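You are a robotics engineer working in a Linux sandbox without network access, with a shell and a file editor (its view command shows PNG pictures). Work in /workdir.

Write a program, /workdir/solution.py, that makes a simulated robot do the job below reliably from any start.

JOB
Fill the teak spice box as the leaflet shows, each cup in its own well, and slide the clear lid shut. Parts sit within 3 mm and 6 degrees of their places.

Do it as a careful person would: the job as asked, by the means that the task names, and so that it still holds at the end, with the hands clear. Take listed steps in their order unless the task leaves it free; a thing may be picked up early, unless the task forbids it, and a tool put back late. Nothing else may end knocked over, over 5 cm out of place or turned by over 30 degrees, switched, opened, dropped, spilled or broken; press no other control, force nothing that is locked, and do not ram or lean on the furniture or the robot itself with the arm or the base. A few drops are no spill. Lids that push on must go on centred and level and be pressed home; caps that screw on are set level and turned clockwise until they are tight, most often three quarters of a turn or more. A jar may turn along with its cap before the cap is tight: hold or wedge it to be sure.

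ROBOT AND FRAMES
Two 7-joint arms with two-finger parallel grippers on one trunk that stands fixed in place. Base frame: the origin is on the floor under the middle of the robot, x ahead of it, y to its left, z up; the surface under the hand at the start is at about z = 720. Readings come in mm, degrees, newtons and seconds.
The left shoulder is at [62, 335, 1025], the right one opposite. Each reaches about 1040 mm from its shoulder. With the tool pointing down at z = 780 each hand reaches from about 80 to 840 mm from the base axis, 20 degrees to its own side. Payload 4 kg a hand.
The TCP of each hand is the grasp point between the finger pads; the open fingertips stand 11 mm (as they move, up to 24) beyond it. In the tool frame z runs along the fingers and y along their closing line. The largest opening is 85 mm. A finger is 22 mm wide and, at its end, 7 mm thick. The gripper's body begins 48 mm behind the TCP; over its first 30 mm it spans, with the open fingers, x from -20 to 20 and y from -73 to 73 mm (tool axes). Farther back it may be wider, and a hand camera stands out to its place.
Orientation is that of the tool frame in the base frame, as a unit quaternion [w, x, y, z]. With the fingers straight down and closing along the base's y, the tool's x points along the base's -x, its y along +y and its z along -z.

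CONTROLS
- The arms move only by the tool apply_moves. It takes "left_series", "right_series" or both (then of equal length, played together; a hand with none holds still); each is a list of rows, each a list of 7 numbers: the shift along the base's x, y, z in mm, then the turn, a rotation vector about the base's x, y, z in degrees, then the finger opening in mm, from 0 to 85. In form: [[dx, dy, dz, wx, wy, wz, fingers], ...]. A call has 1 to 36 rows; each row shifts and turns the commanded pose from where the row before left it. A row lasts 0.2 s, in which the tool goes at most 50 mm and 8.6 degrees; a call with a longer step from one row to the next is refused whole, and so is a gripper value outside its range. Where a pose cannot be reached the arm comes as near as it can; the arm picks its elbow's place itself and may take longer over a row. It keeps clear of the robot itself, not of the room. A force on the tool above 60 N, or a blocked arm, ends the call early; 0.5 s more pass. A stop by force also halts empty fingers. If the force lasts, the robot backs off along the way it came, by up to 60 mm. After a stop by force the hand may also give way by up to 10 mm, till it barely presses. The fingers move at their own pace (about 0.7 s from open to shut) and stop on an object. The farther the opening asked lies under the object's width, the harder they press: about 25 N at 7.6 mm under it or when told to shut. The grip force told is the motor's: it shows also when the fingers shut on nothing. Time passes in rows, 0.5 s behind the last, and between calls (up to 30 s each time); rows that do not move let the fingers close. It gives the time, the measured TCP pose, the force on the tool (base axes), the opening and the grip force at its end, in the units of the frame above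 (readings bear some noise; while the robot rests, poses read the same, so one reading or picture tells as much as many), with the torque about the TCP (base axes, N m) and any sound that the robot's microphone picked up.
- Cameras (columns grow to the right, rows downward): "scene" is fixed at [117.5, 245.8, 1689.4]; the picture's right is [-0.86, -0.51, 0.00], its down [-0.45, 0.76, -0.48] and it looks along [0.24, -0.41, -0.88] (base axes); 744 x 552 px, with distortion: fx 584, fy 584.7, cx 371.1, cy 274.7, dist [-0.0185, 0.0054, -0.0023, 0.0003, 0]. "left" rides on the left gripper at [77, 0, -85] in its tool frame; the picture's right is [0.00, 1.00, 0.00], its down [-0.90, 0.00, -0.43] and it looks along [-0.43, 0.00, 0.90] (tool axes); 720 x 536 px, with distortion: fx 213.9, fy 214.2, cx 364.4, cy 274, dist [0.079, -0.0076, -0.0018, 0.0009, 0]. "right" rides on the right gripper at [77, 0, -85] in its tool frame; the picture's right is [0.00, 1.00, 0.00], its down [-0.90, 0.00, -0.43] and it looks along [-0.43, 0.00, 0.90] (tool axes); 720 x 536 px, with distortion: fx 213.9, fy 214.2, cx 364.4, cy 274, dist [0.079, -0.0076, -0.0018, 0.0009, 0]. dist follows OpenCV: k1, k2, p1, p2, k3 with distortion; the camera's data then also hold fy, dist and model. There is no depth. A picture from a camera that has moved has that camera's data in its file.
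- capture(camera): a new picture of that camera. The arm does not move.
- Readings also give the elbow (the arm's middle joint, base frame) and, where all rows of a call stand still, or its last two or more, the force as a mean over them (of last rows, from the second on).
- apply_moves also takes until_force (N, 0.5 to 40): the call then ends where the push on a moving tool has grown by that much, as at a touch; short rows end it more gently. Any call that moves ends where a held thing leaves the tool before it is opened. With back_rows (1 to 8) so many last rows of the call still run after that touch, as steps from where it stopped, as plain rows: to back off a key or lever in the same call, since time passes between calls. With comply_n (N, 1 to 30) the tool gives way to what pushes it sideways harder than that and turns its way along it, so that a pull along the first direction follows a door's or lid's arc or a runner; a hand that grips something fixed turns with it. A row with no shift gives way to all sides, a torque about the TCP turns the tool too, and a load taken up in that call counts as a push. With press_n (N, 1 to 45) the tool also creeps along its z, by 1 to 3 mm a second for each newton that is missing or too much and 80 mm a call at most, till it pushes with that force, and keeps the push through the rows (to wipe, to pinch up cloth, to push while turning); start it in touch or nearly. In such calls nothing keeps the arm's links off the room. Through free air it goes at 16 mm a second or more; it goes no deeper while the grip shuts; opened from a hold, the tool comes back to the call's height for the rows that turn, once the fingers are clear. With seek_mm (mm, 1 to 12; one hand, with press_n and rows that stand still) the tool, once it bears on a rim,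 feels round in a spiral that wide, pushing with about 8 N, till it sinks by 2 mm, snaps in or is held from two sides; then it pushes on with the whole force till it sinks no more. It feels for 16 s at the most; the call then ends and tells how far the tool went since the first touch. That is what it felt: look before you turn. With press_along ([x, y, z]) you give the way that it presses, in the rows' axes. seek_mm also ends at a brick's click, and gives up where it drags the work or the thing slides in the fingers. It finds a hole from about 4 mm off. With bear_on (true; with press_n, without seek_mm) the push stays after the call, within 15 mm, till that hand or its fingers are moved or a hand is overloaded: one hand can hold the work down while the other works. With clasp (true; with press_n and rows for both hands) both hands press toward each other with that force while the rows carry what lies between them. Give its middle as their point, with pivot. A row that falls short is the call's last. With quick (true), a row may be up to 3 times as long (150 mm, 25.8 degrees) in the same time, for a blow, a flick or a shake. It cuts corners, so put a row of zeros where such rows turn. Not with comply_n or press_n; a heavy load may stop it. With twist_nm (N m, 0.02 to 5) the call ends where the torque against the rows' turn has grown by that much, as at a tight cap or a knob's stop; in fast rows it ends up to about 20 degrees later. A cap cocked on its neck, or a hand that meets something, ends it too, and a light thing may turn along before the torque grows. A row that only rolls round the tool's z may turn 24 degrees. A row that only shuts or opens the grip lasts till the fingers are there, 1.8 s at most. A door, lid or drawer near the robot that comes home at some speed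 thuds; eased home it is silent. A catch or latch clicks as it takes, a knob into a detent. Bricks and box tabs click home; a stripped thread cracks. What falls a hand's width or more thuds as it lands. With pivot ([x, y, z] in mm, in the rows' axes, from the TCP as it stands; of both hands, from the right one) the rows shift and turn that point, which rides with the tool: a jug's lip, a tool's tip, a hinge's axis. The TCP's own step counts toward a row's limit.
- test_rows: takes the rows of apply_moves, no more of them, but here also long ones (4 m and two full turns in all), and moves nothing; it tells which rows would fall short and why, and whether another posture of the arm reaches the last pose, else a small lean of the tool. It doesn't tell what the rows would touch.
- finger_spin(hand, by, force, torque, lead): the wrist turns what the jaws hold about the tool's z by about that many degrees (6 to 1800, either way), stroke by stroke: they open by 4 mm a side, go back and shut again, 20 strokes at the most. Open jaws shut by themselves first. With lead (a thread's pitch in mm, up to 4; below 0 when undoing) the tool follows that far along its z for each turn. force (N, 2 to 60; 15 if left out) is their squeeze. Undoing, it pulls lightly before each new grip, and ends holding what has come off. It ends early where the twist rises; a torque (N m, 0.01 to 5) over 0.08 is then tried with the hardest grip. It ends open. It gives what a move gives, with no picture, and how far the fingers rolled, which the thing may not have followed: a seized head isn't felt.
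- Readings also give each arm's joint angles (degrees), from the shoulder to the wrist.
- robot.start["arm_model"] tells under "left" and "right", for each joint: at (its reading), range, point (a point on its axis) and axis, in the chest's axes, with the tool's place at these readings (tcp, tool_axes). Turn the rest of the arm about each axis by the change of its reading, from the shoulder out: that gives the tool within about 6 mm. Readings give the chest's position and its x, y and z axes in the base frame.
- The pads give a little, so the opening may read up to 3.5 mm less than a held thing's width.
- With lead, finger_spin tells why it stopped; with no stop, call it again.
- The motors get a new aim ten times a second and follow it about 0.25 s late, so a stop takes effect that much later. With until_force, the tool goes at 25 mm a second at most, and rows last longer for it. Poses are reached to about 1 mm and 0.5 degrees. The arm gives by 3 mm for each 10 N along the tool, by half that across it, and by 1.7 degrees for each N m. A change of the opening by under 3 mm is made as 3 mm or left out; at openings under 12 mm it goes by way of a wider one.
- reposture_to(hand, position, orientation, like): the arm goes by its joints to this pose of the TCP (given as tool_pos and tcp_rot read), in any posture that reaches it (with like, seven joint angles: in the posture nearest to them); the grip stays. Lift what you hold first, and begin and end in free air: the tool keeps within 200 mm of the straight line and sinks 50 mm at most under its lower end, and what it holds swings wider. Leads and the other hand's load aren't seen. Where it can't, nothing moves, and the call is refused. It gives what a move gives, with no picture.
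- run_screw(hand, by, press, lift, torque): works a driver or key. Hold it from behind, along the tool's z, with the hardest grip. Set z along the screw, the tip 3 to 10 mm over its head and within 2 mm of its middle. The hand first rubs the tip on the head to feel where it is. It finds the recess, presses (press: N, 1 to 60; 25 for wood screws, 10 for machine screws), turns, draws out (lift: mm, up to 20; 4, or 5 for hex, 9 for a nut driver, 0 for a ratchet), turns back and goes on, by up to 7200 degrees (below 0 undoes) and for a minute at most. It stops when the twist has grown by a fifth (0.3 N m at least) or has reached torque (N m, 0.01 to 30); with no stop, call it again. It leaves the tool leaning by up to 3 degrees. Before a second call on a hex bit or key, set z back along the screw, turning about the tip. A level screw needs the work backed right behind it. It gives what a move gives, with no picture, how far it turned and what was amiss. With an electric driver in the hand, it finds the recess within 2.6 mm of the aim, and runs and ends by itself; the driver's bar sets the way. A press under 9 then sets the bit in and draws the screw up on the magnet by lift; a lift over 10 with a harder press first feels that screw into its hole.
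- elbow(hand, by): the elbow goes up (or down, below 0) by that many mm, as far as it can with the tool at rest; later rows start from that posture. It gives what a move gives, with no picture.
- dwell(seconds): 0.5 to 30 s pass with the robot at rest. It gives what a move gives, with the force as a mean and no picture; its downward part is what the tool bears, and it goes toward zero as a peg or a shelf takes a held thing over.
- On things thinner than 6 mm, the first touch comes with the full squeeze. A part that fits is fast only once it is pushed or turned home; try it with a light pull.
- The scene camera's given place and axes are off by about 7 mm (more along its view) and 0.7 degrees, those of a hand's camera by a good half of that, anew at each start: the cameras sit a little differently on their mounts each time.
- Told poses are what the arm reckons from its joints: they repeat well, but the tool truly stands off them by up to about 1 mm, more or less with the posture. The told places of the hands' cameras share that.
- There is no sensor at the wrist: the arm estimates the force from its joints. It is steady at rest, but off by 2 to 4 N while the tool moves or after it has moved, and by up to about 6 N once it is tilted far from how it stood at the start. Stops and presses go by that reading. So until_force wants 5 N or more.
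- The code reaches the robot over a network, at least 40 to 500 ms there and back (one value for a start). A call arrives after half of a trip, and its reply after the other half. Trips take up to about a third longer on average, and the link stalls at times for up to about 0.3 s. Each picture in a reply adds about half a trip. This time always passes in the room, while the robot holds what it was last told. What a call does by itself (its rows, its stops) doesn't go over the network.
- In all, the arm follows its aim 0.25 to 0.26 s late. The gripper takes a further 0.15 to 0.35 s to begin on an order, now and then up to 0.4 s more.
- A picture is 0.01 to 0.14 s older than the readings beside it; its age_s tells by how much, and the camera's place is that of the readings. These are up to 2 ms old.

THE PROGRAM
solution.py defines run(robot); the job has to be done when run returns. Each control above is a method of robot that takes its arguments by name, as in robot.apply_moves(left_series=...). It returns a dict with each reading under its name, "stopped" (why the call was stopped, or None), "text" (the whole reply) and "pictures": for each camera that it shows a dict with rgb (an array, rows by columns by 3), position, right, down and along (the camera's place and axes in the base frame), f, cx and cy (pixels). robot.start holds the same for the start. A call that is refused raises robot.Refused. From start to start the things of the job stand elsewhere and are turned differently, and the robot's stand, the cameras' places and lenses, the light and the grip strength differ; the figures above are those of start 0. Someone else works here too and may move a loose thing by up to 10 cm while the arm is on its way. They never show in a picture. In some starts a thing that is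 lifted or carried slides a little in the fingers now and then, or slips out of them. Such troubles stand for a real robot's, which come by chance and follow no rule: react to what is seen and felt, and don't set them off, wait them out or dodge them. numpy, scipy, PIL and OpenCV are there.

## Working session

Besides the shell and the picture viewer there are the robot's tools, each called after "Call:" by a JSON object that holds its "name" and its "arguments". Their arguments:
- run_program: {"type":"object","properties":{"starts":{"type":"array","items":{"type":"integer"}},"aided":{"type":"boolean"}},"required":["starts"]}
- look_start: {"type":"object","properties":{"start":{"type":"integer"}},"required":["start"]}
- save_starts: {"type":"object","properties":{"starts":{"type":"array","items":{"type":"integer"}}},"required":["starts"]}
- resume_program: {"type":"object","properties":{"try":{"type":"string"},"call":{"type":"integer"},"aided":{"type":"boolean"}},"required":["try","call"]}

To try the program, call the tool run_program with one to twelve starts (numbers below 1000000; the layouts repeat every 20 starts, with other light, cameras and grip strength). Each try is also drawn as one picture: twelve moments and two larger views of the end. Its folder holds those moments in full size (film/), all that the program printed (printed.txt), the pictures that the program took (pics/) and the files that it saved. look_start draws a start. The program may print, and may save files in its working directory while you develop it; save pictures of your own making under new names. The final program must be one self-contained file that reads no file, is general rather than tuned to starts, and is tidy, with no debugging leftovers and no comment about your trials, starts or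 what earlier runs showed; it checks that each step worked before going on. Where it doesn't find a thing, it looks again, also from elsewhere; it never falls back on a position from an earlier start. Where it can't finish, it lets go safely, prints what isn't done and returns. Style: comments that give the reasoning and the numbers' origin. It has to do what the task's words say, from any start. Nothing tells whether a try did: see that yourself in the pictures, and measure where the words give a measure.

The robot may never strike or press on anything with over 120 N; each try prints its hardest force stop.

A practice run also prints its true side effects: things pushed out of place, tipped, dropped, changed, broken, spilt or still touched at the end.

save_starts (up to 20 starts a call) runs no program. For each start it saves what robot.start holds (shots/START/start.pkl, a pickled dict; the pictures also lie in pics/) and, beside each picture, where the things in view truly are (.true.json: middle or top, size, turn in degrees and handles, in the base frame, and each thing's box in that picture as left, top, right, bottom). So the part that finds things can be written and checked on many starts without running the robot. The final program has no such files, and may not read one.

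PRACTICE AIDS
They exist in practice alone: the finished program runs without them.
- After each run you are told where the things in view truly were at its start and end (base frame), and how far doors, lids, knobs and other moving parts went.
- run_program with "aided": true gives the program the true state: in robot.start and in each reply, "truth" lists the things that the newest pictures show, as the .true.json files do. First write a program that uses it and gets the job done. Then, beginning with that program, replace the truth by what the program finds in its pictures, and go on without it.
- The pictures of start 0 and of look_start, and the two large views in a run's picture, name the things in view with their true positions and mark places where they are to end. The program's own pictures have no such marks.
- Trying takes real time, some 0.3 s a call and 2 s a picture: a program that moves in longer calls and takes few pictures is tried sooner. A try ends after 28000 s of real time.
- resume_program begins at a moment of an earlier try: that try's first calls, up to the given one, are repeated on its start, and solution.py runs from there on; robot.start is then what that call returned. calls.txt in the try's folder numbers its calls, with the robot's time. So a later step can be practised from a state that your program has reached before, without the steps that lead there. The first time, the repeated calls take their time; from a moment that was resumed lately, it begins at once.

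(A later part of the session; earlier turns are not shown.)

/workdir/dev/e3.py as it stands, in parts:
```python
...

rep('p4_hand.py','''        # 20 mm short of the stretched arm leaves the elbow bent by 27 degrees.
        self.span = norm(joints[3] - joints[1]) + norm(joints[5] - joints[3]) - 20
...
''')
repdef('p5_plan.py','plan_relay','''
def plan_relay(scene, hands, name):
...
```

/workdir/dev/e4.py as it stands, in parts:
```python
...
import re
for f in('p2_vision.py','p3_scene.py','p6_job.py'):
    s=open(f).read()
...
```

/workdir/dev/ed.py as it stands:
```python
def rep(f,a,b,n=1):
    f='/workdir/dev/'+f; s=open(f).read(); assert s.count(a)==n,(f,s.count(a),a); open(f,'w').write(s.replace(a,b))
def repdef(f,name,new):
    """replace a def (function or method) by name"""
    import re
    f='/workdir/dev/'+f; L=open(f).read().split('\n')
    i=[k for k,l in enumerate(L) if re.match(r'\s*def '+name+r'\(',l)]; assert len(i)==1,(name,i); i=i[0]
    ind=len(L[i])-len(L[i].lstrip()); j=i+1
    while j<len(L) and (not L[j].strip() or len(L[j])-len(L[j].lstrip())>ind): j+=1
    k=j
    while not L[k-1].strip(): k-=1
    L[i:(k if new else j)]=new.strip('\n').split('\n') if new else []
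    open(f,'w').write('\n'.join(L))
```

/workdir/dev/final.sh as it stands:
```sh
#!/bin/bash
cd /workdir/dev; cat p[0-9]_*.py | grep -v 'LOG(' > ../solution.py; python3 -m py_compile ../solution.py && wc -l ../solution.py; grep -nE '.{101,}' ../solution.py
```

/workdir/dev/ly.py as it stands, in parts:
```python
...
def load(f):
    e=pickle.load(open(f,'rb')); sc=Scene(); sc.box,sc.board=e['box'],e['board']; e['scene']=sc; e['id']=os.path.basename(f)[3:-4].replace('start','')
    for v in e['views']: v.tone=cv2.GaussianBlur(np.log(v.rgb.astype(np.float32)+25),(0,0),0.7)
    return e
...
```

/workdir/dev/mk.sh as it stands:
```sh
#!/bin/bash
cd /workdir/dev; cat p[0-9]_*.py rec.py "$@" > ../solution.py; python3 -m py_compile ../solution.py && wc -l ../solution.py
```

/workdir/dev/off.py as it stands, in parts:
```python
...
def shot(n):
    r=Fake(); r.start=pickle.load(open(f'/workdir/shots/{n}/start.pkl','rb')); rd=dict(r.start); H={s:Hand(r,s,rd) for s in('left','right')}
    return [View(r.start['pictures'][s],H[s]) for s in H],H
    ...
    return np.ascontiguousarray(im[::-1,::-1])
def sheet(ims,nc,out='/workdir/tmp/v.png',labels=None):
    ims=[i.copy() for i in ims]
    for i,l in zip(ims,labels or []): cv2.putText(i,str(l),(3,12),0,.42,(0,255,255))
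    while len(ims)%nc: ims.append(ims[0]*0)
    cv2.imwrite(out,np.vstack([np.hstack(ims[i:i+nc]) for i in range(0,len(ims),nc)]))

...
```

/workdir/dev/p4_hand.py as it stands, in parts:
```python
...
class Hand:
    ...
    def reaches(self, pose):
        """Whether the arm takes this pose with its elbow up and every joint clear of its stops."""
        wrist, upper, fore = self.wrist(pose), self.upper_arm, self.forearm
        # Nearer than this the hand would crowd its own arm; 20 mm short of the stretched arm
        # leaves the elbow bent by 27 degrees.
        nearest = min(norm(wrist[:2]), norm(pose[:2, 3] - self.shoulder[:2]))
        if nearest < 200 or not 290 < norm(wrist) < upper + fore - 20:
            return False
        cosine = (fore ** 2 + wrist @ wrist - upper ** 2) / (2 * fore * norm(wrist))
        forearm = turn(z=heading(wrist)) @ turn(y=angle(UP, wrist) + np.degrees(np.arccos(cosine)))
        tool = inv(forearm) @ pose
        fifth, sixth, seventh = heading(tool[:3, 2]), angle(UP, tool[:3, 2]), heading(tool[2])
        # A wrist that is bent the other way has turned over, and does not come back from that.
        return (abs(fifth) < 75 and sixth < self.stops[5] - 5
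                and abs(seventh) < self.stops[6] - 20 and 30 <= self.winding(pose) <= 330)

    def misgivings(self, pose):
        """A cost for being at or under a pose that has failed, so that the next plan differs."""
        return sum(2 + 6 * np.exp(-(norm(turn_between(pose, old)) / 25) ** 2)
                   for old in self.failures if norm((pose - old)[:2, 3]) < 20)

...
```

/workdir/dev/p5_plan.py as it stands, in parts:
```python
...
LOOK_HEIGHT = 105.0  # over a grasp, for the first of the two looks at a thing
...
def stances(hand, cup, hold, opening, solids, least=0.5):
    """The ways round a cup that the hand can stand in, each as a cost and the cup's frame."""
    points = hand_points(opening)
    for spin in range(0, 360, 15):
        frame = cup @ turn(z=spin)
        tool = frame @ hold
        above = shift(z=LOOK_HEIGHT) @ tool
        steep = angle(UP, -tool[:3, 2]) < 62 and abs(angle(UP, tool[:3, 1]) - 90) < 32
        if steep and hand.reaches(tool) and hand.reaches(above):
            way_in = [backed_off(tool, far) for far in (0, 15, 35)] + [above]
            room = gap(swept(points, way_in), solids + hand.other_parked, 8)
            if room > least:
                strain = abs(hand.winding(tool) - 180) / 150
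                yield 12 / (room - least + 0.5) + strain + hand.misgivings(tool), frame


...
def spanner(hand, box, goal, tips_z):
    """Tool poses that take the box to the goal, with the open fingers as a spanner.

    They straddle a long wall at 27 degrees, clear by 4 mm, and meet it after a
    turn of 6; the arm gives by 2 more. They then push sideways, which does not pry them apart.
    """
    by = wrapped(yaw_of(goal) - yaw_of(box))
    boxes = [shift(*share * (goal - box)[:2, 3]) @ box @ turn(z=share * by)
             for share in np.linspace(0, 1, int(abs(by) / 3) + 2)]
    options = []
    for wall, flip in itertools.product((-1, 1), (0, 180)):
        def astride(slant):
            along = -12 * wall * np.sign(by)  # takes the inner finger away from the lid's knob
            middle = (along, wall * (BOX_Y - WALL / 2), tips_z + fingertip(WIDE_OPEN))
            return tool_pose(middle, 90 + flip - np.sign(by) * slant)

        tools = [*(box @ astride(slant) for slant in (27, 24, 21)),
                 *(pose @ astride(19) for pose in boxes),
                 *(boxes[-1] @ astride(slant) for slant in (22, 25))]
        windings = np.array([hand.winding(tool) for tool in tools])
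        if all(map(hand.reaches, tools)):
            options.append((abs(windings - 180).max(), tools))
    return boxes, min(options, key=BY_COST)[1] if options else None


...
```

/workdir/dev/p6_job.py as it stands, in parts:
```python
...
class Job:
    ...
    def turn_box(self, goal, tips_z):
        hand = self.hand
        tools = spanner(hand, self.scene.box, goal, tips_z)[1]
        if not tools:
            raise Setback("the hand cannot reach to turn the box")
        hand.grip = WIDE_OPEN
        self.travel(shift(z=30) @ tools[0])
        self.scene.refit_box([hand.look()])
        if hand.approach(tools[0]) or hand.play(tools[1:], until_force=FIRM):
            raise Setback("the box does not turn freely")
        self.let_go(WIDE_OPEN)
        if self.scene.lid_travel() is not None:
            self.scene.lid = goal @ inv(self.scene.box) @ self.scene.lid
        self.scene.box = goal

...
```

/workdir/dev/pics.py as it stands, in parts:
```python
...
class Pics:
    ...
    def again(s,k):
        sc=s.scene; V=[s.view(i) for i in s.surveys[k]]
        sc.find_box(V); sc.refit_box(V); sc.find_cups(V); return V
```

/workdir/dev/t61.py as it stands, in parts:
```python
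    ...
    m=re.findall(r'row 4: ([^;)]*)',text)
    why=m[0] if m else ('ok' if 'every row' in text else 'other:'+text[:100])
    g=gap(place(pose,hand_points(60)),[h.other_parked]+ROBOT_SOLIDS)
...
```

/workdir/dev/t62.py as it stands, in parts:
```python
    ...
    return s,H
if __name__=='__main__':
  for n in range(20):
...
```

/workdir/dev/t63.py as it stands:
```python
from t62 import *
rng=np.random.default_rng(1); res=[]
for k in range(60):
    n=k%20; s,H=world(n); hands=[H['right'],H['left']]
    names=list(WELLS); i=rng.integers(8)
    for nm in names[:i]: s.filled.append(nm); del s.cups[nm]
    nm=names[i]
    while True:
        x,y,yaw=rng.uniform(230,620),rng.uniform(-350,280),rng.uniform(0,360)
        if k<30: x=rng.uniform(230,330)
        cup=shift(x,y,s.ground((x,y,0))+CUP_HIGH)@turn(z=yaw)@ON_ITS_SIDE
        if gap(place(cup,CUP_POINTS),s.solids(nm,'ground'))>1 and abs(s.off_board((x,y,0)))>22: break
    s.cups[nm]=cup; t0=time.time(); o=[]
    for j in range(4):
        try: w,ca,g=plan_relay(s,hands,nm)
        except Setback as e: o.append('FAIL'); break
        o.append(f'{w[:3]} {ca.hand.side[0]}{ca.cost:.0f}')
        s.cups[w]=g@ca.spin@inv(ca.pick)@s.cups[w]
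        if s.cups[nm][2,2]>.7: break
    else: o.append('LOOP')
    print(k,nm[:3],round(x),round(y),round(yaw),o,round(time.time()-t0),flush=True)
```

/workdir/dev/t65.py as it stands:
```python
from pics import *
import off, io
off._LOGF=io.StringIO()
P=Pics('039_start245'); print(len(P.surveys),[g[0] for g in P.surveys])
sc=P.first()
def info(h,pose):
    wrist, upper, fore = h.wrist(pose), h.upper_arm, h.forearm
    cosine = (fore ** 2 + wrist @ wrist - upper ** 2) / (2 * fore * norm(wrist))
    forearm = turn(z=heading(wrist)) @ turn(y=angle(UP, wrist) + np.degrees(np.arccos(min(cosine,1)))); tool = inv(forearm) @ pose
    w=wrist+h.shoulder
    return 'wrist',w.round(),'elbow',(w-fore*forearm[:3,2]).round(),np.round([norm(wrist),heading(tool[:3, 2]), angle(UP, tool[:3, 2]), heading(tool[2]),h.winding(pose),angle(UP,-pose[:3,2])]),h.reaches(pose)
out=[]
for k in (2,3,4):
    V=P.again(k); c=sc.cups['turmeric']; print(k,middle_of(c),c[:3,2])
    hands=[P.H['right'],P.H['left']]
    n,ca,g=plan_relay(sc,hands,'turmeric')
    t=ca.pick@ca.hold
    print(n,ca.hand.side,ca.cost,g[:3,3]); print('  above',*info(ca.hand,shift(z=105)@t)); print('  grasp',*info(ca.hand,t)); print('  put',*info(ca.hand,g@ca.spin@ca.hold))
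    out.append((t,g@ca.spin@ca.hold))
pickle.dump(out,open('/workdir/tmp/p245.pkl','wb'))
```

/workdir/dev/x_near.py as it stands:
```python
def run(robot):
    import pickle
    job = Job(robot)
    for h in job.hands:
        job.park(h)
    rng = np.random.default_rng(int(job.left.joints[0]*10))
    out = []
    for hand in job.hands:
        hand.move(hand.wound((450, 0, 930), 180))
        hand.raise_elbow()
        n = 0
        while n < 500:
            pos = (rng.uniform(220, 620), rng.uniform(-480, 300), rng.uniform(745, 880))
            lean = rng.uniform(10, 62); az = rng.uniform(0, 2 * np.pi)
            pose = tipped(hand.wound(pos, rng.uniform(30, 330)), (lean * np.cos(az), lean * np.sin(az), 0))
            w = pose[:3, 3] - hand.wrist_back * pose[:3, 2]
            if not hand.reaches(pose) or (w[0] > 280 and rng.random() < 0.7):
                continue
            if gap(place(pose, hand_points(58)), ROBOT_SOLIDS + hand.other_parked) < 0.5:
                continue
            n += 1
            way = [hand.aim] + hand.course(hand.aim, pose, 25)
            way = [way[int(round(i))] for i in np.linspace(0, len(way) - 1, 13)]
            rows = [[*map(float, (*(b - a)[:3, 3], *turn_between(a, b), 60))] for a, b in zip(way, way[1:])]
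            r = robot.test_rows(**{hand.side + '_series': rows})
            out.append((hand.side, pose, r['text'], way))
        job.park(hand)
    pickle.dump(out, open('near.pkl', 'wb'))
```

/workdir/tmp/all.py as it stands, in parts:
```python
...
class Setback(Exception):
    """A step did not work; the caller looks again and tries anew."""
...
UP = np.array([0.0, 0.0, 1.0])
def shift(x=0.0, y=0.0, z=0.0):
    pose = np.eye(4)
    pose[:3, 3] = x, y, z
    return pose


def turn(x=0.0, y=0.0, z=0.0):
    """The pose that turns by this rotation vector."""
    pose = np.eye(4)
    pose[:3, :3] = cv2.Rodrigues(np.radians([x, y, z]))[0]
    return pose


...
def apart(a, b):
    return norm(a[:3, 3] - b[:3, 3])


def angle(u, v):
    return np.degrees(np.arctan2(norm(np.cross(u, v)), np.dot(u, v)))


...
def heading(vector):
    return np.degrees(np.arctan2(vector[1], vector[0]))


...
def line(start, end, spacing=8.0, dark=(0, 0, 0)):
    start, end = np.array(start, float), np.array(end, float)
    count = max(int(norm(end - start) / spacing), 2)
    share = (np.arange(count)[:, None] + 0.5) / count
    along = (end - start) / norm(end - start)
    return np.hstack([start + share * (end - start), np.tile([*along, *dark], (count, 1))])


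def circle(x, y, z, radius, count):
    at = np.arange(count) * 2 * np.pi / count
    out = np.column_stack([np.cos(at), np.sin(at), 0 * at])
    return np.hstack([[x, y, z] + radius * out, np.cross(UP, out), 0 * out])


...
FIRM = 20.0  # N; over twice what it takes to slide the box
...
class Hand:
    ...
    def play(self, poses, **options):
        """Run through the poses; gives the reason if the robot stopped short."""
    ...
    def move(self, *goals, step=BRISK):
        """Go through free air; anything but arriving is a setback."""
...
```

Call:
{"name": "run_program", "arguments": {"starts": [0,11], "aided": true}}

```text
start 0: the program crashed; ended at 4 s after 1 calls; force stops 0; side effects: none; picture: runs/041_start0/film.png
truly, at the start (base frame, mm): teak spice box middle [398.0, -269.0, 759.0], turned -96.0 degrees; turmeric cup middle [265.0, -192.0, 738.0], turned -154.0 degrees; mustard cup middle [364.0, 64.0, 747.0], turned 5.0 degrees; chilli cup middle [425.0, 2.0, 747.0], turned -96.0 degrees; urad cup middle [580.0, -120.0, 738.0], turned 60.0 degrees; fennel cup middle [289.0, 91.0, 738.0], turned -129.0 degrees; lentil cup middle [270.0, -32.0, 738.0], turned -105.0 degrees; cumin cup middle [496.0, -5.0, 747.0], turned -96.0 degrees; coriander cup middle [456.0, 94.0, 747.0], turned -149.0 degrees; clear sliding lid middle [405.0, -573.0, 749.0], turned 27.0 degrees; spice box board middle [395.0, -304.0, 728.0], turned -96.0 degrees; spice box leaflet middle [729.0, -337.0, 853.0], turned -104.0 degrees
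truly, at the end (base frame, mm): teak spice box middle [398.0, -269.0, 759.0], turned -96.0 degrees; turmeric cup middle [265.0, -192.0, 738.0], turned -154.0 degrees; mustard cup middle [364.0, 64.0, 747.0], turned 5.0 degrees; chilli cup middle [425.0, 2.0, 747.0], turned -96.0 degrees; urad cup middle [580.0, -120.0, 738.0], turned 60.0 degrees; fennel cup middle [289.0, 91.0, 738.0], turned -129.0 degrees; lentil cup middle [270.0, -32.0, 738.0], turned -105.0 degrees; cumin cup middle [496.0, -5.0, 747.0], turned -96.0 degrees; coriander cup middle [456.0, 94.0, 747.0], turned -149.0 degrees; clear sliding lid middle [405.0, -573.0, 749.0], turned 27.0 degrees; spice box board middle [395.0, -304.0, 728.0], turned -96.0 degrees; spice box leaflet middle [729.0, -337.0, 853.0], turned -104.0 degrees
Traceback (most recent call last):
  File "solution.py", line 1904, in run
    job.park(h)
    ~~~~~~~~^^^
  File "solution.py", line 1438, in park
    hand.move(hand.wound(PARKING[hand.side], np.clip(hand.winding(hand.aim), 60, 300)))
    ~~~~~~~~~^^^^^^^^^^^^^^^^^^^^^^^^^^^^^^^^^^^^^^^^^^^^^^^^^^^^^^^^^^^^^^^^^^^^^^^^^^
  File "solution.py", line 1170, in move
    LOG('resync', self.pose[:3, 3] - goals[-1][:3, 3], turn_between(goals[-1], self.pose))
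    ~~~^^^^^^^^^^^^^^^^^^^^^^^^^^^^^^^^^^^^^^^^^^^^^^^^^^^^^^^^^^^^^^^^^^^^^^^^^^^^^^^^^^^
  File "solution.py", line 1870, in LOG
    _LOGF.write(f'[{len(_R[0].log)-1 if _R else 0}] ' + ' '.join(f(x) for x in a) + '\n'); _LOGF.flush()
    ^^^^^
NameError: name '_LOGF' is not defined

start 11: the program crashed; ended at 9 s after 4 calls; force stops 0; side effects: none; picture: runs/041_start11/film.png
truly, at the start (base frame, mm): teak spice box middle [470.0, -142.0, 759.0], turned 22.0 degrees; turmeric cup middle [298.0, 33.0, 738.0], turned 97.0 degrees; mustard cup middle [557.0, 211.0, 742.0], turned 67.0 degrees; chilli cup middle [408.0, 121.0, 747.0], turned -51.0 degrees; urad cup middle [588.0, 73.0, 738.0], turned -22.0 degrees; fennel cup middle [332.0, 150.0, 747.0], turned -52.0 degrees; lentil cup middle [390.0, 48.0, 747.0], turned -78.0 degrees; cumin cup middle [267.0, 227.0, 738.0], turned -149.0 degrees; coriander cup middle [401.0, 211.0, 747.0], turned 4.0 degrees; clear sliding lid middle [465.0, -438.0, 749.0], turned 34.0 degrees; spice box board middle [462.0, -170.0, 728.0], turned -84.0 degrees; spice box leaflet middle [813.0, -117.0, 853.0], turned -66.0 degrees
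truly, at the end (base frame, mm): teak spice box middle [470.0, -142.0, 759.0], turned 22.0 degrees; turmeric cup middle [298.0, 33.0, 738.0], turned 97.0 degrees; mustard cup middle [557.0, 211.0, 742.0], turned 67.0 degrees; chilli cup middle [408.0, 121.0, 747.0], turned -51.0 degrees; urad cup middle [588.0, 73.0, 738.0], turned -22.0 degrees; fennel cup middle [332.0, 150.0, 747.0], turned -52.0 degrees; lentil cup middle [390.0, 48.0, 747.0], turned -78.0 degrees; cumin cup middle [267.0, 227.0, 738.0], turned -149.0 degrees; coriander cup middle [401.0, 211.0, 747.0], turned 4.0 degrees; clear sliding lid middle [465.0, -438.0, 749.0], turned 34.0 degrees; small teal t-shirt middle [560.0, -924.0, 755.0], its own corners (two of the hem, then the upper outer ends) [[486.0, -928.0, 722.0], [550.0, -917.0, 721.0], [622.0, -1008.0, 721.0], [495.0, -846.0, 721.0]], the middle of its top edge [652.0, -935.0, 722.0], 21% lying open
Traceback (most recent call last):
  File "solution.py", line 1905, in run
    rng = np.random.default_rng(int(job.left.joints[0]*10))
  File "numpy/random/_generator.pyx", line 5082, in numpy.random._generator.default_rng
  File "numpy/random/_pcg64.pyx", line 123, in numpy.random._pcg64.PCG64.__init__
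  File "numpy/random/bit_generator.pyx", line 535, in numpy.random.bit_generator.BitGenerator.__init__
  File "numpy/random/bit_generator.pyx", line 315, in numpy.random.bit_generator.SeedSequence.__init__
  File "numpy/random/bit_generator.pyx", line 389, in numpy.random.bit_generator.SeedSequence.get_assembled_entropy
  File "numpy/random/bit_generator.pyx", line 140, in numpy.random.bit_generator._coerce_to_uint32_array
  File "numpy/random/bit_generator.pyx", line 70, in numpy.random.bit_generator._int_to_uint32_array
ValueError: expected non-negative integer
```

```bash
cd /workdir/dev; sed -i 's/^    import pickle$/    import pickle, sys\n    global _LOGF\n    _LOGF = sys.stdout/; s/int(job.left.joints\[0\]\*10)/abs(int(job.left.joints[0]*10))/' x_near.py; ./mk.sh x_near.py; head -12 x_near.py
```

```text
1929 ../solution.py

def run(robot):
    import pickle, sys
    global _LOGF
    _LOGF = sys.stdout
    job = Job(robot)
    for h in job.hands:
        job.park(h)
    rng = np.random.default_rng(abs(int(job.left.joints[0]*10)))
    out = []
    for hand in job.hands:
        hand.move(hand.wound((450, 0, 930), 180))
```

Call:
{"name": "run_program", "arguments": {"starts": [0,11], "aided": true}}

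```text
start 0: the program ran to its end; ended at 92 s after 1009 calls; force stops 0; side effects: none; picture: runs/042_start0/film.png
truly, at the start (base frame, mm): teak spice box middle [398.0, -269.0, 759.0], turned -96.0 degrees; turmeric cup middle [265.0, -192.0, 738.0], turned -154.0 degrees; mustard cup middle [364.0, 64.0, 747.0], turned 5.0 degrees; chilli cup middle [425.0, 2.0, 747.0], turned -96.0 degrees; urad cup middle [580.0, -120.0, 738.0], turned 60.0 degrees; fennel cup middle [289.0, 91.0, 738.0], turned -129.0 degrees; lentil cup middle [270.0, -32.0, 738.0], turned -105.0 degrees; cumin cup middle [496.0, -5.0, 747.0], turned -96.0 degrees; coriander cup middle [456.0, 94.0, 747.0], turned -149.0 degrees; clear sliding lid middle [405.0, -573.0, 749.0], turned 27.0 degrees; spice box board middle [395.0, -304.0, 728.0], turned -96.0 degrees; spice box leaflet middle [729.0, -337.0, 853.0], turned -104.0 degrees
truly, at the end (base frame, mm): teak spice box middle [398.0, -269.0, 759.0], turned -96.0 degrees; turmeric cup middle [265.0, -192.0, 738.0], turned -154.0 degrees; mustard cup middle [364.0, 64.0, 747.0], turned 5.0 degrees; chilli cup middle [425.0, 2.0, 747.0], turned -96.0 degrees; urad cup middle [580.0, -120.0, 738.0], turned 60.0 degrees; fennel cup middle [289.0, 91.0, 738.0], turned -129.0 degrees; lentil cup middle [270.0, -32.0, 738.0], turned -105.0 degrees; cumin cup middle [496.0, -5.0, 747.0], turned -96.0 degrees; coriander cup middle [456.0, 94.0, 747.0], turned -149.0 degrees; clear sliding lid middle [405.0, -573.0, 749.0], turned 27.0 degrees; spice box board middle [395.0, -304.0, 728.0], turned -96.0 degrees; spice box leaflet middle [729.0, -337.0, 853.0], turned -104.0 degrees
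[0] resync [-0.7 -0.9 -1.1] [ 0.1  0.1 -0.3]
[0] resync [-0.7  0.6 -1. ] [ 0.1 -0.   0.1]

start 11: the program ran to its end; ended at 127 s after 1008 calls; force stops 0; side effects: none; picture: runs/042_start11/film.png
truly, at the start (base frame, mm): teak spice box middle [470.0, -142.0, 759.0], turned 22.0 degrees; turmeric cup middle [298.0, 33.0, 738.0], turned 97.0 degrees; mustard cup middle [557.0, 211.0, 742.0], turned 67.0 degrees; chilli cup middle [408.0, 121.0, 747.0], turned -51.0 degrees; urad cup middle [588.0, 73.0, 738.0], turned -22.0 degrees; fennel cup middle [332.0, 150.0, 747.0], turned -52.0 degrees; lentil cup middle [390.0, 48.0, 747.0], turned -78.0 degrees; cumin cup middle [267.0, 227.0, 738.0], turned -149.0 degrees; coriander cup middle [401.0, 211.0, 747.0], turned 4.0 degrees; clear sliding lid middle [465.0, -438.0, 749.0], turned 34.0 degrees; spice box board middle [462.0, -170.0, 728.0], turned -84.0 degrees; spice box leaflet middle [813.0, -117.0, 853.0], turned -66.0 degrees
truly, at the end (base frame, mm): teak spice box middle [470.0, -142.0, 759.0], turned 22.0 degrees; turmeric cup middle [298.0, 33.0, 738.0], turned 97.0 degrees; mustard cup middle [557.0, 211.0, 742.0], turned 67.0 degrees; chilli cup middle [408.0, 121.0, 747.0], turned -51.0 degrees; urad cup middle [588.0, 73.0, 738.0], turned -22.0 degrees; fennel cup middle [332.0, 150.0, 747.0], turned -52.0 degrees; lentil cup middle [390.0, 48.0, 747.0], turned -78.0 degrees; cumin cup middle [267.0, 227.0, 738.0], turned -149.0 degrees; coriander cup middle [401.0, 211.0, 747.0], turned 4.0 degrees; clear sliding lid middle [465.0, -438.0, 749.0], turned 34.0 degrees; small teal t-shirt middle [560.0, -924.0, 755.0], its own corners (two of the hem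, then the upper outer ends) [[486.0, -928.0, 722.0], [550.0, -917.0, 721.0], [622.0, -1008.0, 721.0], [495.0, -846.0, 721.0]], the middle of its top edge [652.0, -935.0, 722.0], 21% lying open
```

```bash
cd /workdir/dev; ./final.sh; cat > t66.py <<'EOF'
from off import *
import re,collections
def parts(h,pose):
    wrist, upper, fore = h.wrist(pose), h.upper_arm, h.forearm
    cosine = (fore ** 2 + wrist @ wrist - upper ** 2) / (2 * fore * norm(wrist))
    forearm = turn(z=heading(wrist)) @ turn(y=angle(UP, wrist) + np.degrees(np.arccos(min(cosine,1)))); tool = inv(forearm) @ pose
    w=wrist+h.shoulder
    return w,w-fore*forearm[:3,2],np.array([heading(wrist),norm(wrist[:2]),norm(wrist),heading(tool[:3, 2]), angle(UP, tool[:3, 2]), heading(tool[2]),angle(UP,-pose[:3,2])])
R=[]
for n in(0,11):
    V,H=shot(n)
    for side,pose,text,way in pickle.load(open(f'/workdir/runs/042_start{n}/near.pkl','rb')):
        m=re.findall(r'row (\d+): ([^;)]*)(?:; short by ([\d.]+) mm and ([\d.]+))?',text)
        why='ok' if 'every row' in text else m[0][1] if m else text[:80]
        R.append((side,why,*parts(H[side],pose),pose,m,all(map(H[side].reaches,way)),text))
if __name__=='__main__':
    print(collections.Counter((r[0],r[1][:60]) for r in R))
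    im=np.full((2,760,1300,3),255,np.uint8)
    for r in sorted(R,key=lambda r:r[1]!='ok'):
        c=(180,180,180) if r[1]=='ok' else (0,0,255) if 'body' in r[1] else (255,0,0) if 'other' in r[1] else (0,160,0)
        cv2.circle(im[int(r[0]=='right')],(int(600-r[2][1]*.9),int(680-r[2][0]*.9)),3 if r[1]=='ok' else 5,c,-1)
    for i in im:
        for x in range(0,700,100): cv2.line(i,(0,int(680-x*.9)),(1300,int(680-x*.9)),(220,220,220)); cv2.putText(i,str(x),(0,int(680-x*.9)),0,.5,0)
        for y in range(-700,700,100): cv2.putText(i,str(y),(int(600-y*.9)-10,750),0,.5,0)
    cv2.imwrite('/workdir/tmp/v.png',cv2.resize(np.vstack(im),None,fx=.75,fy=.75,interpolation=cv2.INTER_AREA))
EOF
python3 t66.py
```

```text
1834 ../solution.py
Counter({('left', 'ok'): 1000, ('right', 'ok'): 997, ('right', 'the arm would meet the other arm'): 2, ('right', 'joint 4 at its end (1 is at the shoulder'): 1})
```

View /workdir/tmp/v.png

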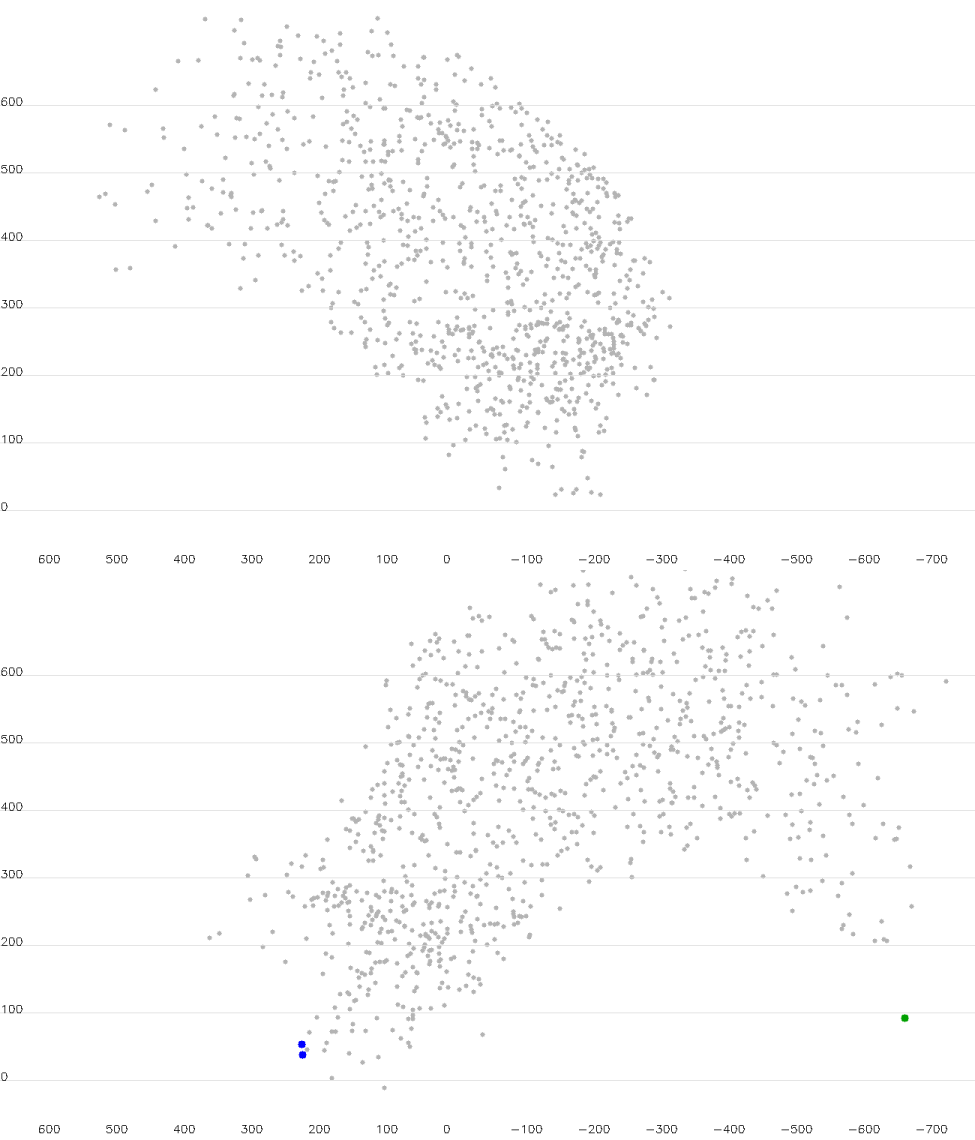

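```bash
cd /workdir/dev; mkdir -p bak039; cp p[0-9]_*.py bak039/; python3 - <<'EOF'
from ed import rep
rep('p4_hand.py','''        # Nearer than this the hand would crowd its own arm; 20 mm short of the stretched arm
        # leaves the elbow bent by 27 degrees.
        nearest = min(norm(wrist[:2]), norm(pose[:2, 3] - self.shoulder[:2]))
        if nearest < 200 or not 290 < norm(wrist) < upper + fore - 20:
''','''        # Nearer than this the hand would crowd its own arm, and farther back the wrist would get
        # between the columns. 20 mm short of the stretched arm, the elbow is bent by 27 degrees.
        nearest = min(norm(wrist[:2]), norm(pose[:2, 3] - self.shoulder[:2]))
        if nearest < 200 or wrist[0] < 90 or not 290 < norm(wrist) < upper + fore - 20:
''')
rep('p4_hand.py','''        """A cost for being at or under a pose that has failed, so that the next plan differs."""
''','''        """A cost for being at or under a pose that has failed, so that the next plan differs:
        8 for each failure with the tool turned the same way, 2 if it was turned quite otherwise."""
''')
rep('p5_plan.py','''    """The ways round a cup that the hand can stand in, each as a cost and the cup's frame."""
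''','''    """The ways round a cup that the hand can stand in, each as a cost and the cup's frame.
    One that has failed twice is left out."""
''')
rep('p5_plan.py','''        above = shift(z=LOOK_HEIGHT) @ tool
''','''        above, doubt = shift(z=LOOK_HEIGHT) @ tool, hand.misgivings(tool)
''')
rep('p5_plan.py','if steep and hand.reaches(tool)','if steep and doubt < 14 and hand.reaches(tool)')
rep('p5_plan.py','strain + hand.misgivings(tool), frame','strain + doubt, frame')
EOF
cp ../tmp/b.txt ../tmp/b_old.txt; (python3 t62.py bak039 > ../tmp/a.txt; python3 t62.py . > ../tmp/c.txt) & timeout 560 python3 t63.py . > ../tmp/b.txt; wait; diff <(sed 's/ [0-9]$//' ../tmp/a.txt) <(sed 's/ [0-9]$//' ../tmp/c.txt);  diff <(sed 's/ [0-9]*$//' ../tmp/b_old.txt) <(sed 's/ [0-9]*$//' ../tmp/b.txt) | grep '^[<>]'; wc -l ../tmp/b.txt
```

```text
< 0 ura 261 -259 342 ['ura l17']
> 0 ura 261 -259 342 ['ura l21', 'ura r31']
< 2 tur 309 -11 119 ['tur l23']
> 2 tur 309 -11 119 ['tur r20', 'tur l32']
< 5 ura 282 -249 349 ['ura l19']
> 5 ura 282 -249 349 ['ura l20', 'ura r14']
< 13 len 245 157 347 ['len r13']
> 13 len 245 157 347 ['len r23', 'len r11']
< 18 fen 293 -85 38 ['fen l21']
> 18 fen 293 -85 38 ['fen l24', 'fen r31']
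< 20 cor 284 160 123 ['cor r12']
> 20 cor 284 160 123 ['cor r13']
< 22 chi 243 131 251 ['chi r21', 'chi r21']
< 23 tur 250 -118 40 ['tur l17']
> 22 chi 243 131 251 ['chi r21', 'chi r22']
> 23 tur 250 -118 40 ['tur l21', 'tur r16']
< 25 chi 238 84 180 ['chi r12']
> 25 chi 238 84 180 ['chi r13']
< 29 len 306 -223 356 ['len l12']
> 29 len 306 -223 356 ['len l20', 'len r15']
< 31 chi 237 -159 360 ['chi l13']
> 31 chi 237 -159 360 ['chi l21', 'chi l21']
< 45 fen 262 -214 149 ['fen l22']
> 45 fen 262 -214 149 ['fen r20']
< 50 cor 295 -175 198 ['cor l20', 'cor l19']
> 50 cor 295 -175 198 ['cor r19', 'cor r15']
< 55 fen 253 53 17 ['fen l35']
> 55 fen 253 53 17 ['fen r20', 'fen l26']
60 ../tmp/b.txt
```

```bash
cd /workdir/dev; cat > seq.py <<'EOF'
import glob,sys
d=glob.glob('/workdir/runs/'+sys.argv[1]+'*')[-1]
L=[l.split() for l in open(d+'/calls.txt')]
a=int(sys.argv[2]); b=int(sys.argv[3]) if len(sys.argv)>3 else 9999
t=0
for l in L:
    if a<=int(l[0])<=b: print(l[0]+{'apply_moves':'m','capture':'C','elbow':'e'}.get(l[3],'?')+'(%.1f)'%(float(l[1])-t),end=' ')
    t=float(l[1])
print()
EOF
python3 seq.py 039_start244 170; python3 seq.py 032_start224 170
```

```text
170m(3.3) 171m(2.4) 172C(0.1) 173m(1.5) 174m(1.8) 175m(1.0) 176C(0.1) 177m(1.3) 178m(3.5) 179m(2.4) 180C(0.3) 181m(3.0) 182C(0.1) 183m(6.9) 184C(0.1) 185m(2.4) 186m(5.7) 187m(0.8) 188m(0.8) 189m(1.8) 190m(1.3) 191m(1.0) 192m(2.5) 193m(1.0) 194m(2.6) 195C(0.1) 196m(3.3) 197C(0.1) 198m(3.9) 199C(0.1) 200m(3.8) 201C(0.2) 202m(1.2) 203m(5.2) 204m(1.0) 205C(0.1) 206e(1.6) 207m(4.2) 208C(0.1) 209m(3.6) 210m(1.0) 211C(0.1) 212m(3.4) 213C(0.2) 214m(2.8) 215C(0.2) 216m(4.7) 217C(0.1) 218m(21.1) 219m(1.0) 220C(0.1) 221m(3.1) 222m(1.0) 223C(0.1) 224e(1.0) 225m(4.5) 226e(1.6) 227C(0.1) 228m(1.5) 229m(1.0) 230C(0.1) 231m(1.2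) 232m(1.8) 233m(1.9) 234m(1.6) 235m(7.5) 236C(0.1) 237m(1.8) 238C(0.2) 239m(2.7) 240C(0.1) 241m(2.7) 242C(0.1) 243m(5.9) 244C(0.1) 245m(5.0) 246C(0.1) 247m(2.7) 248m(1.4) 249m(1.8) 250m(1.7) 251C(0.1) 252m(3.1) 253C(0.1) 254m(2.7) 255C(0.1) 256m(2.5) 257m(5.6) 258m(0.8) 259m(1.8) 260m(1.0) 261m(1.4) 262C(0.1) 263m(3.1) 264C(0.1) 265m(4.5) 266e(1.9) 267m(1.5) 268m(1.0) 269m(1.1) 270m(1.8) 271m(1.4) 272C(0.1) 273m(2.7) 274m(1.4) 275m(1.8) 276m(1.7) 277C(0.1) 278m(3.1) 279C(0.1) 280m(2.7) 
170m(3.5) 171m(2.3) 172C(0.1) 173m(3.2) 174C(0.1) 175m(6.9) 176C(0.2) 177m(2.5) 178m(5.3) 179m(0.8) 180m(0.9) 181m(1.8) 182m(1.1) 183m(1.2) 184m(2.5) 185m(1.0) 186m(2.6) 187C(0.2) 188m(3.3) 189C(0.2) 190e(1.4) 191m(3.8) 192C(0.2) 193m(4.0) 194m(1.1) 195C(0.1) 196m(1.4) 197m(5.0) 198C(0.2) 199e(1.7) 200m(4.3) 201C(0.1) 202m(3.6) 203C(0.1) 204e(1.4) 205m(3.5) 206C(0.1) 207m(3.0) 208C(0.2) 209m(4.7) 210m(1.1) 211C(0.1) 212m(18.3) 213C(0.2) 214m(3.1) 215C(0.2) 216e(1.1) 217m(4.5) 218m(1.1) 219e(1.6) 220C(0.1) 221m(1.7) 222C(0.1) 223m(1.2) 224m(1.1) 225m(1.8) 226m(1.8) 227m(1.6) 228m(7.9) 229C(0.2) 230m(2.1) 231C(0.2) 232m(2.8) 233C(0.2) 234m(2.7) 235C(0.2) 236m(6.0) 237C(0.2) 238m(5.1) 239C(0.2) 240m(2.6) 241m(1.4) 242m(1.9) 243m(1.8) 244C(0.1) 245m(3.2) 246C(0.1) 247m(2.8) 248m(1.1) 249C(0.1) 250m(2.5) 251m(5.2) 252m(0.9) 253m(1.9) 254m(1.0) 255m(1.7) 256C(0.2) 257m(3.1) 258C(0.2) 259m(4.6) 260e(1.8) 261m(1.4) 262m(1.1) 263m(1.9) 264m(1.6) 265C(0.4) 266m(2.9) 267m(1.5) 268m(1.8) 269m(1.8) 270C(0.2) 271m(3.1) 272C(0.2) 273m(2.9) 
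```

```bash
cd /workdir; cat > solution.py <<'EOF'
def run(robot):
    print(robot.start["stopped"])
    print("\n".join(l for l in robot.start["text"].splitlines() if not l.startswith("left")))
    robot.capture(camera="right")
    robot.capture(camera="scene")
EOF
```

```text
(no output)
```

Call:
{"name": "resume_program", "arguments": {"try": "039_start244", "call": 186, "aided": true}}

```text
start 244: the program ran to its end; ended at 331 s after 2 calls; force stops 0; side effects: none; picture: runs/043_start244/film.png
truly, at the start (base frame, mm): teak spice box middle [409.0, -286.0, 759.0], turned 173.0 degrees; turmeric cup middle [270.0, 15.0, 738.0], turned -35.0 degrees; mustard cup middle [544.0, 88.0, 747.0], turned 173.0 degrees; chilli cup middle [475.0, 7.0, 747.0], turned -138.0 degrees; urad cup middle [593.0, -131.0, 738.0], turned -70.0 degrees; fennel cup middle [375.0, -6.0, 747.0], turned 174.0 degrees; lentil cup middle [336.0, -97.0, 747.0], turned 171.0 degrees; cumin cup middle [567.0, 5.0, 743.0], turned -159.0 degrees; coriander cup middle [338.0, 86.0, 747.0], turned 20.0 degrees; clear sliding lid middle [331.0, -602.0, 747.0], turned -74.0 degrees; spice box board middle [424.0, -298.0, 728.0], turned -93.0 degrees; spice box leaflet middle [781.0, -195.0, 853.0], turned -80.0 degrees
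truly, at the end (base frame, mm): teak spice box middle [409.0, -285.0, 759.0], turned 113.0 degrees; turmeric cup middle [418.0, -387.0, 755.0], turned -123.0 degrees; mustard cup middle [392.0, -329.0, 755.0], turned 100.0 degrees; chilli cup middle [366.0, -269.0, 755.0], turned 165.0 degrees; urad cup middle [340.0, -210.0, 755.0], turned -143.0 degrees; fennel cup middle [477.0, -361.0, 755.0], turned 94.0 degrees; lentil cup middle [452.0, -303.0, 755.0], turned 124.0 degrees; cumin cup middle [425.0, -243.0, 755.0], turned 167.0 degrees; coriander cup middle [400.0, -184.0, 755.0], turned -46.0 degrees; clear sliding lid middle [331.0, -602.0, 747.0], turned -74.0 degrees; spice box board middle [424.0, -298.0, 728.0], turned -93.0 degrees; spice box leaflet middle [781.0, -195.0, 853.0], turned -80.0 degrees
stopped in row 25 (right hand): the force on the tool changed by as much as was asked; the commanded pose now lies on the row's line, as far along as the tool got
time_s: 331.1
right_tool_pos: [479.5, -267.5, 789.0]
right_tcp_rot: [-0.005, 0.917, 0.398, -0.001]
right_ft_force: [-1.1, -1.4, -0.9]
right_moment: [0.13, -0.21, 0.04]
right_opening: 85.1
right_grasp_force: 0.0
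right_joint angles: [0.5, 37.7, -10.7, 109.4, 10.7, 34.2, 29.0]
right_elbow: [316.1, -333.1, 1358.0]
right joints allow a turn about the tool's z of: [270.0, -200.0]
chest position: [0.2, -0.0, 1024.9]
chest axes: [[1.0, 0.0, 0.0], [0.0, 1.0, 0.0], [0.0, 0.0, 1.0]]
stopped in row 25 (right hand): the force on the tool changed by as much as was asked; the commanded pose now lies on the row's line, as far along as the tool got
```

```bash
cd /workdir/dev; ./final.sh; ls -d ../runs/04*; ls ../runs/04*_start244/pics | tail
```

```text
1836 ../solution.py
../runs/041_start0
../runs/041_start11
../runs/042_start0
../runs/042_start11
../runs/043_start244
219_right.json
219_right.png
220_scene.json
220_scene.png
```

```bash
cd /workdir/dev; python3 - <<'EOF'
from ed import rep
rep('p5_plan.py','''                 *(pose @ astride(19) for pose in boxes),
                 *(boxes[-1] @ astride(slant) for slant in (22, 25))]
''','''                 *(pose @ astride(19) for pose in boxes), boxes[-1] @ astride(25)]
''')
rep('p5_plan.py','''    turn of 6; the arm gives by 2 more. They then push sideways, which does not pry them apart.
''','''    turn of 6; the arm gives by 2 more. They then push sideways, which does not pry them apart.
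    The last pose takes them off the wall again.
''')
rep('p6_job.py','''hand.play(tools[1:], until_force=FIRM):
            raise Setback("the box does not turn freely")
''','''hand.play(tools[1:-1], until_force=FIRM):
            raise Setback("the box does not turn freely")
        hand.move(tools[-1])
''')
EOF
./final.sh; python3 t65.py
```

```text
1837 ../solution.py
19 [7, 50, 103, 156, 213, 273, 331, 384, 440, 494, 546, 600, 656, 706, 763, 813, 863, 917, 965]
2 [ 486.29 -122.04  763.88] [ 0.49  0.25 -0.83]
turmeric left 5.245845143940814 [ 290. -180.  756.]
  above wrist [ 323. -205. 1145.] elbow [ 200.   44. 1293.] [614.  37.  67.  95. 259.  33.] True
  grasp wrist [ 323. -205. 1040.] elbow [ 217.   11. 1242.] [602.  41.  58. 103. 259.  33.] True
  put wrist [ 290. -180. 1070.] elbow [ 194.   31. 1282.] [566.  -0.  47.   6. 186.   0.] True
3 [ 289.04 -179.79  738.  ] [ 0. -0. -1.]
turmeric left 4.075671000123844 [ 290. -180.  756.]
  above wrist [ 289. -180. 1175.] elbow [ 176.   70. 1329.] [584.   0.  60.   6. 186.   0.] True
  grasp wrist [ 289. -180. 1070.] elbow [ 194.   31. 1282.] [566.   0.  47.   6. 186.   0.] True
  put wrist [ 290. -180. 1070.] elbow [ 194.   31. 1282.] [566.  -0.  47.   6. 186.   0.] True
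4 [302.36  84.67 742.  ] [ 1.  0. -0.]
turmeric left 16.88743983530688 [302.73  92.73 742.  ]
  above wrist [ 467.   85. 1126.] elbow [ 281.  198. 1354.] [490. -16.  71.  22. 211.  30.] True
  grasp wrist [ 467.   85. 1021.] elbow [ 333.  166. 1294.] [480. -18.  57.  18. 211.  30.] True
  put wrist [ 406.  196. 1021.] elbow [ 331.  226. 1325.] [376. -48.  38.  22. 247.  30.] True
```

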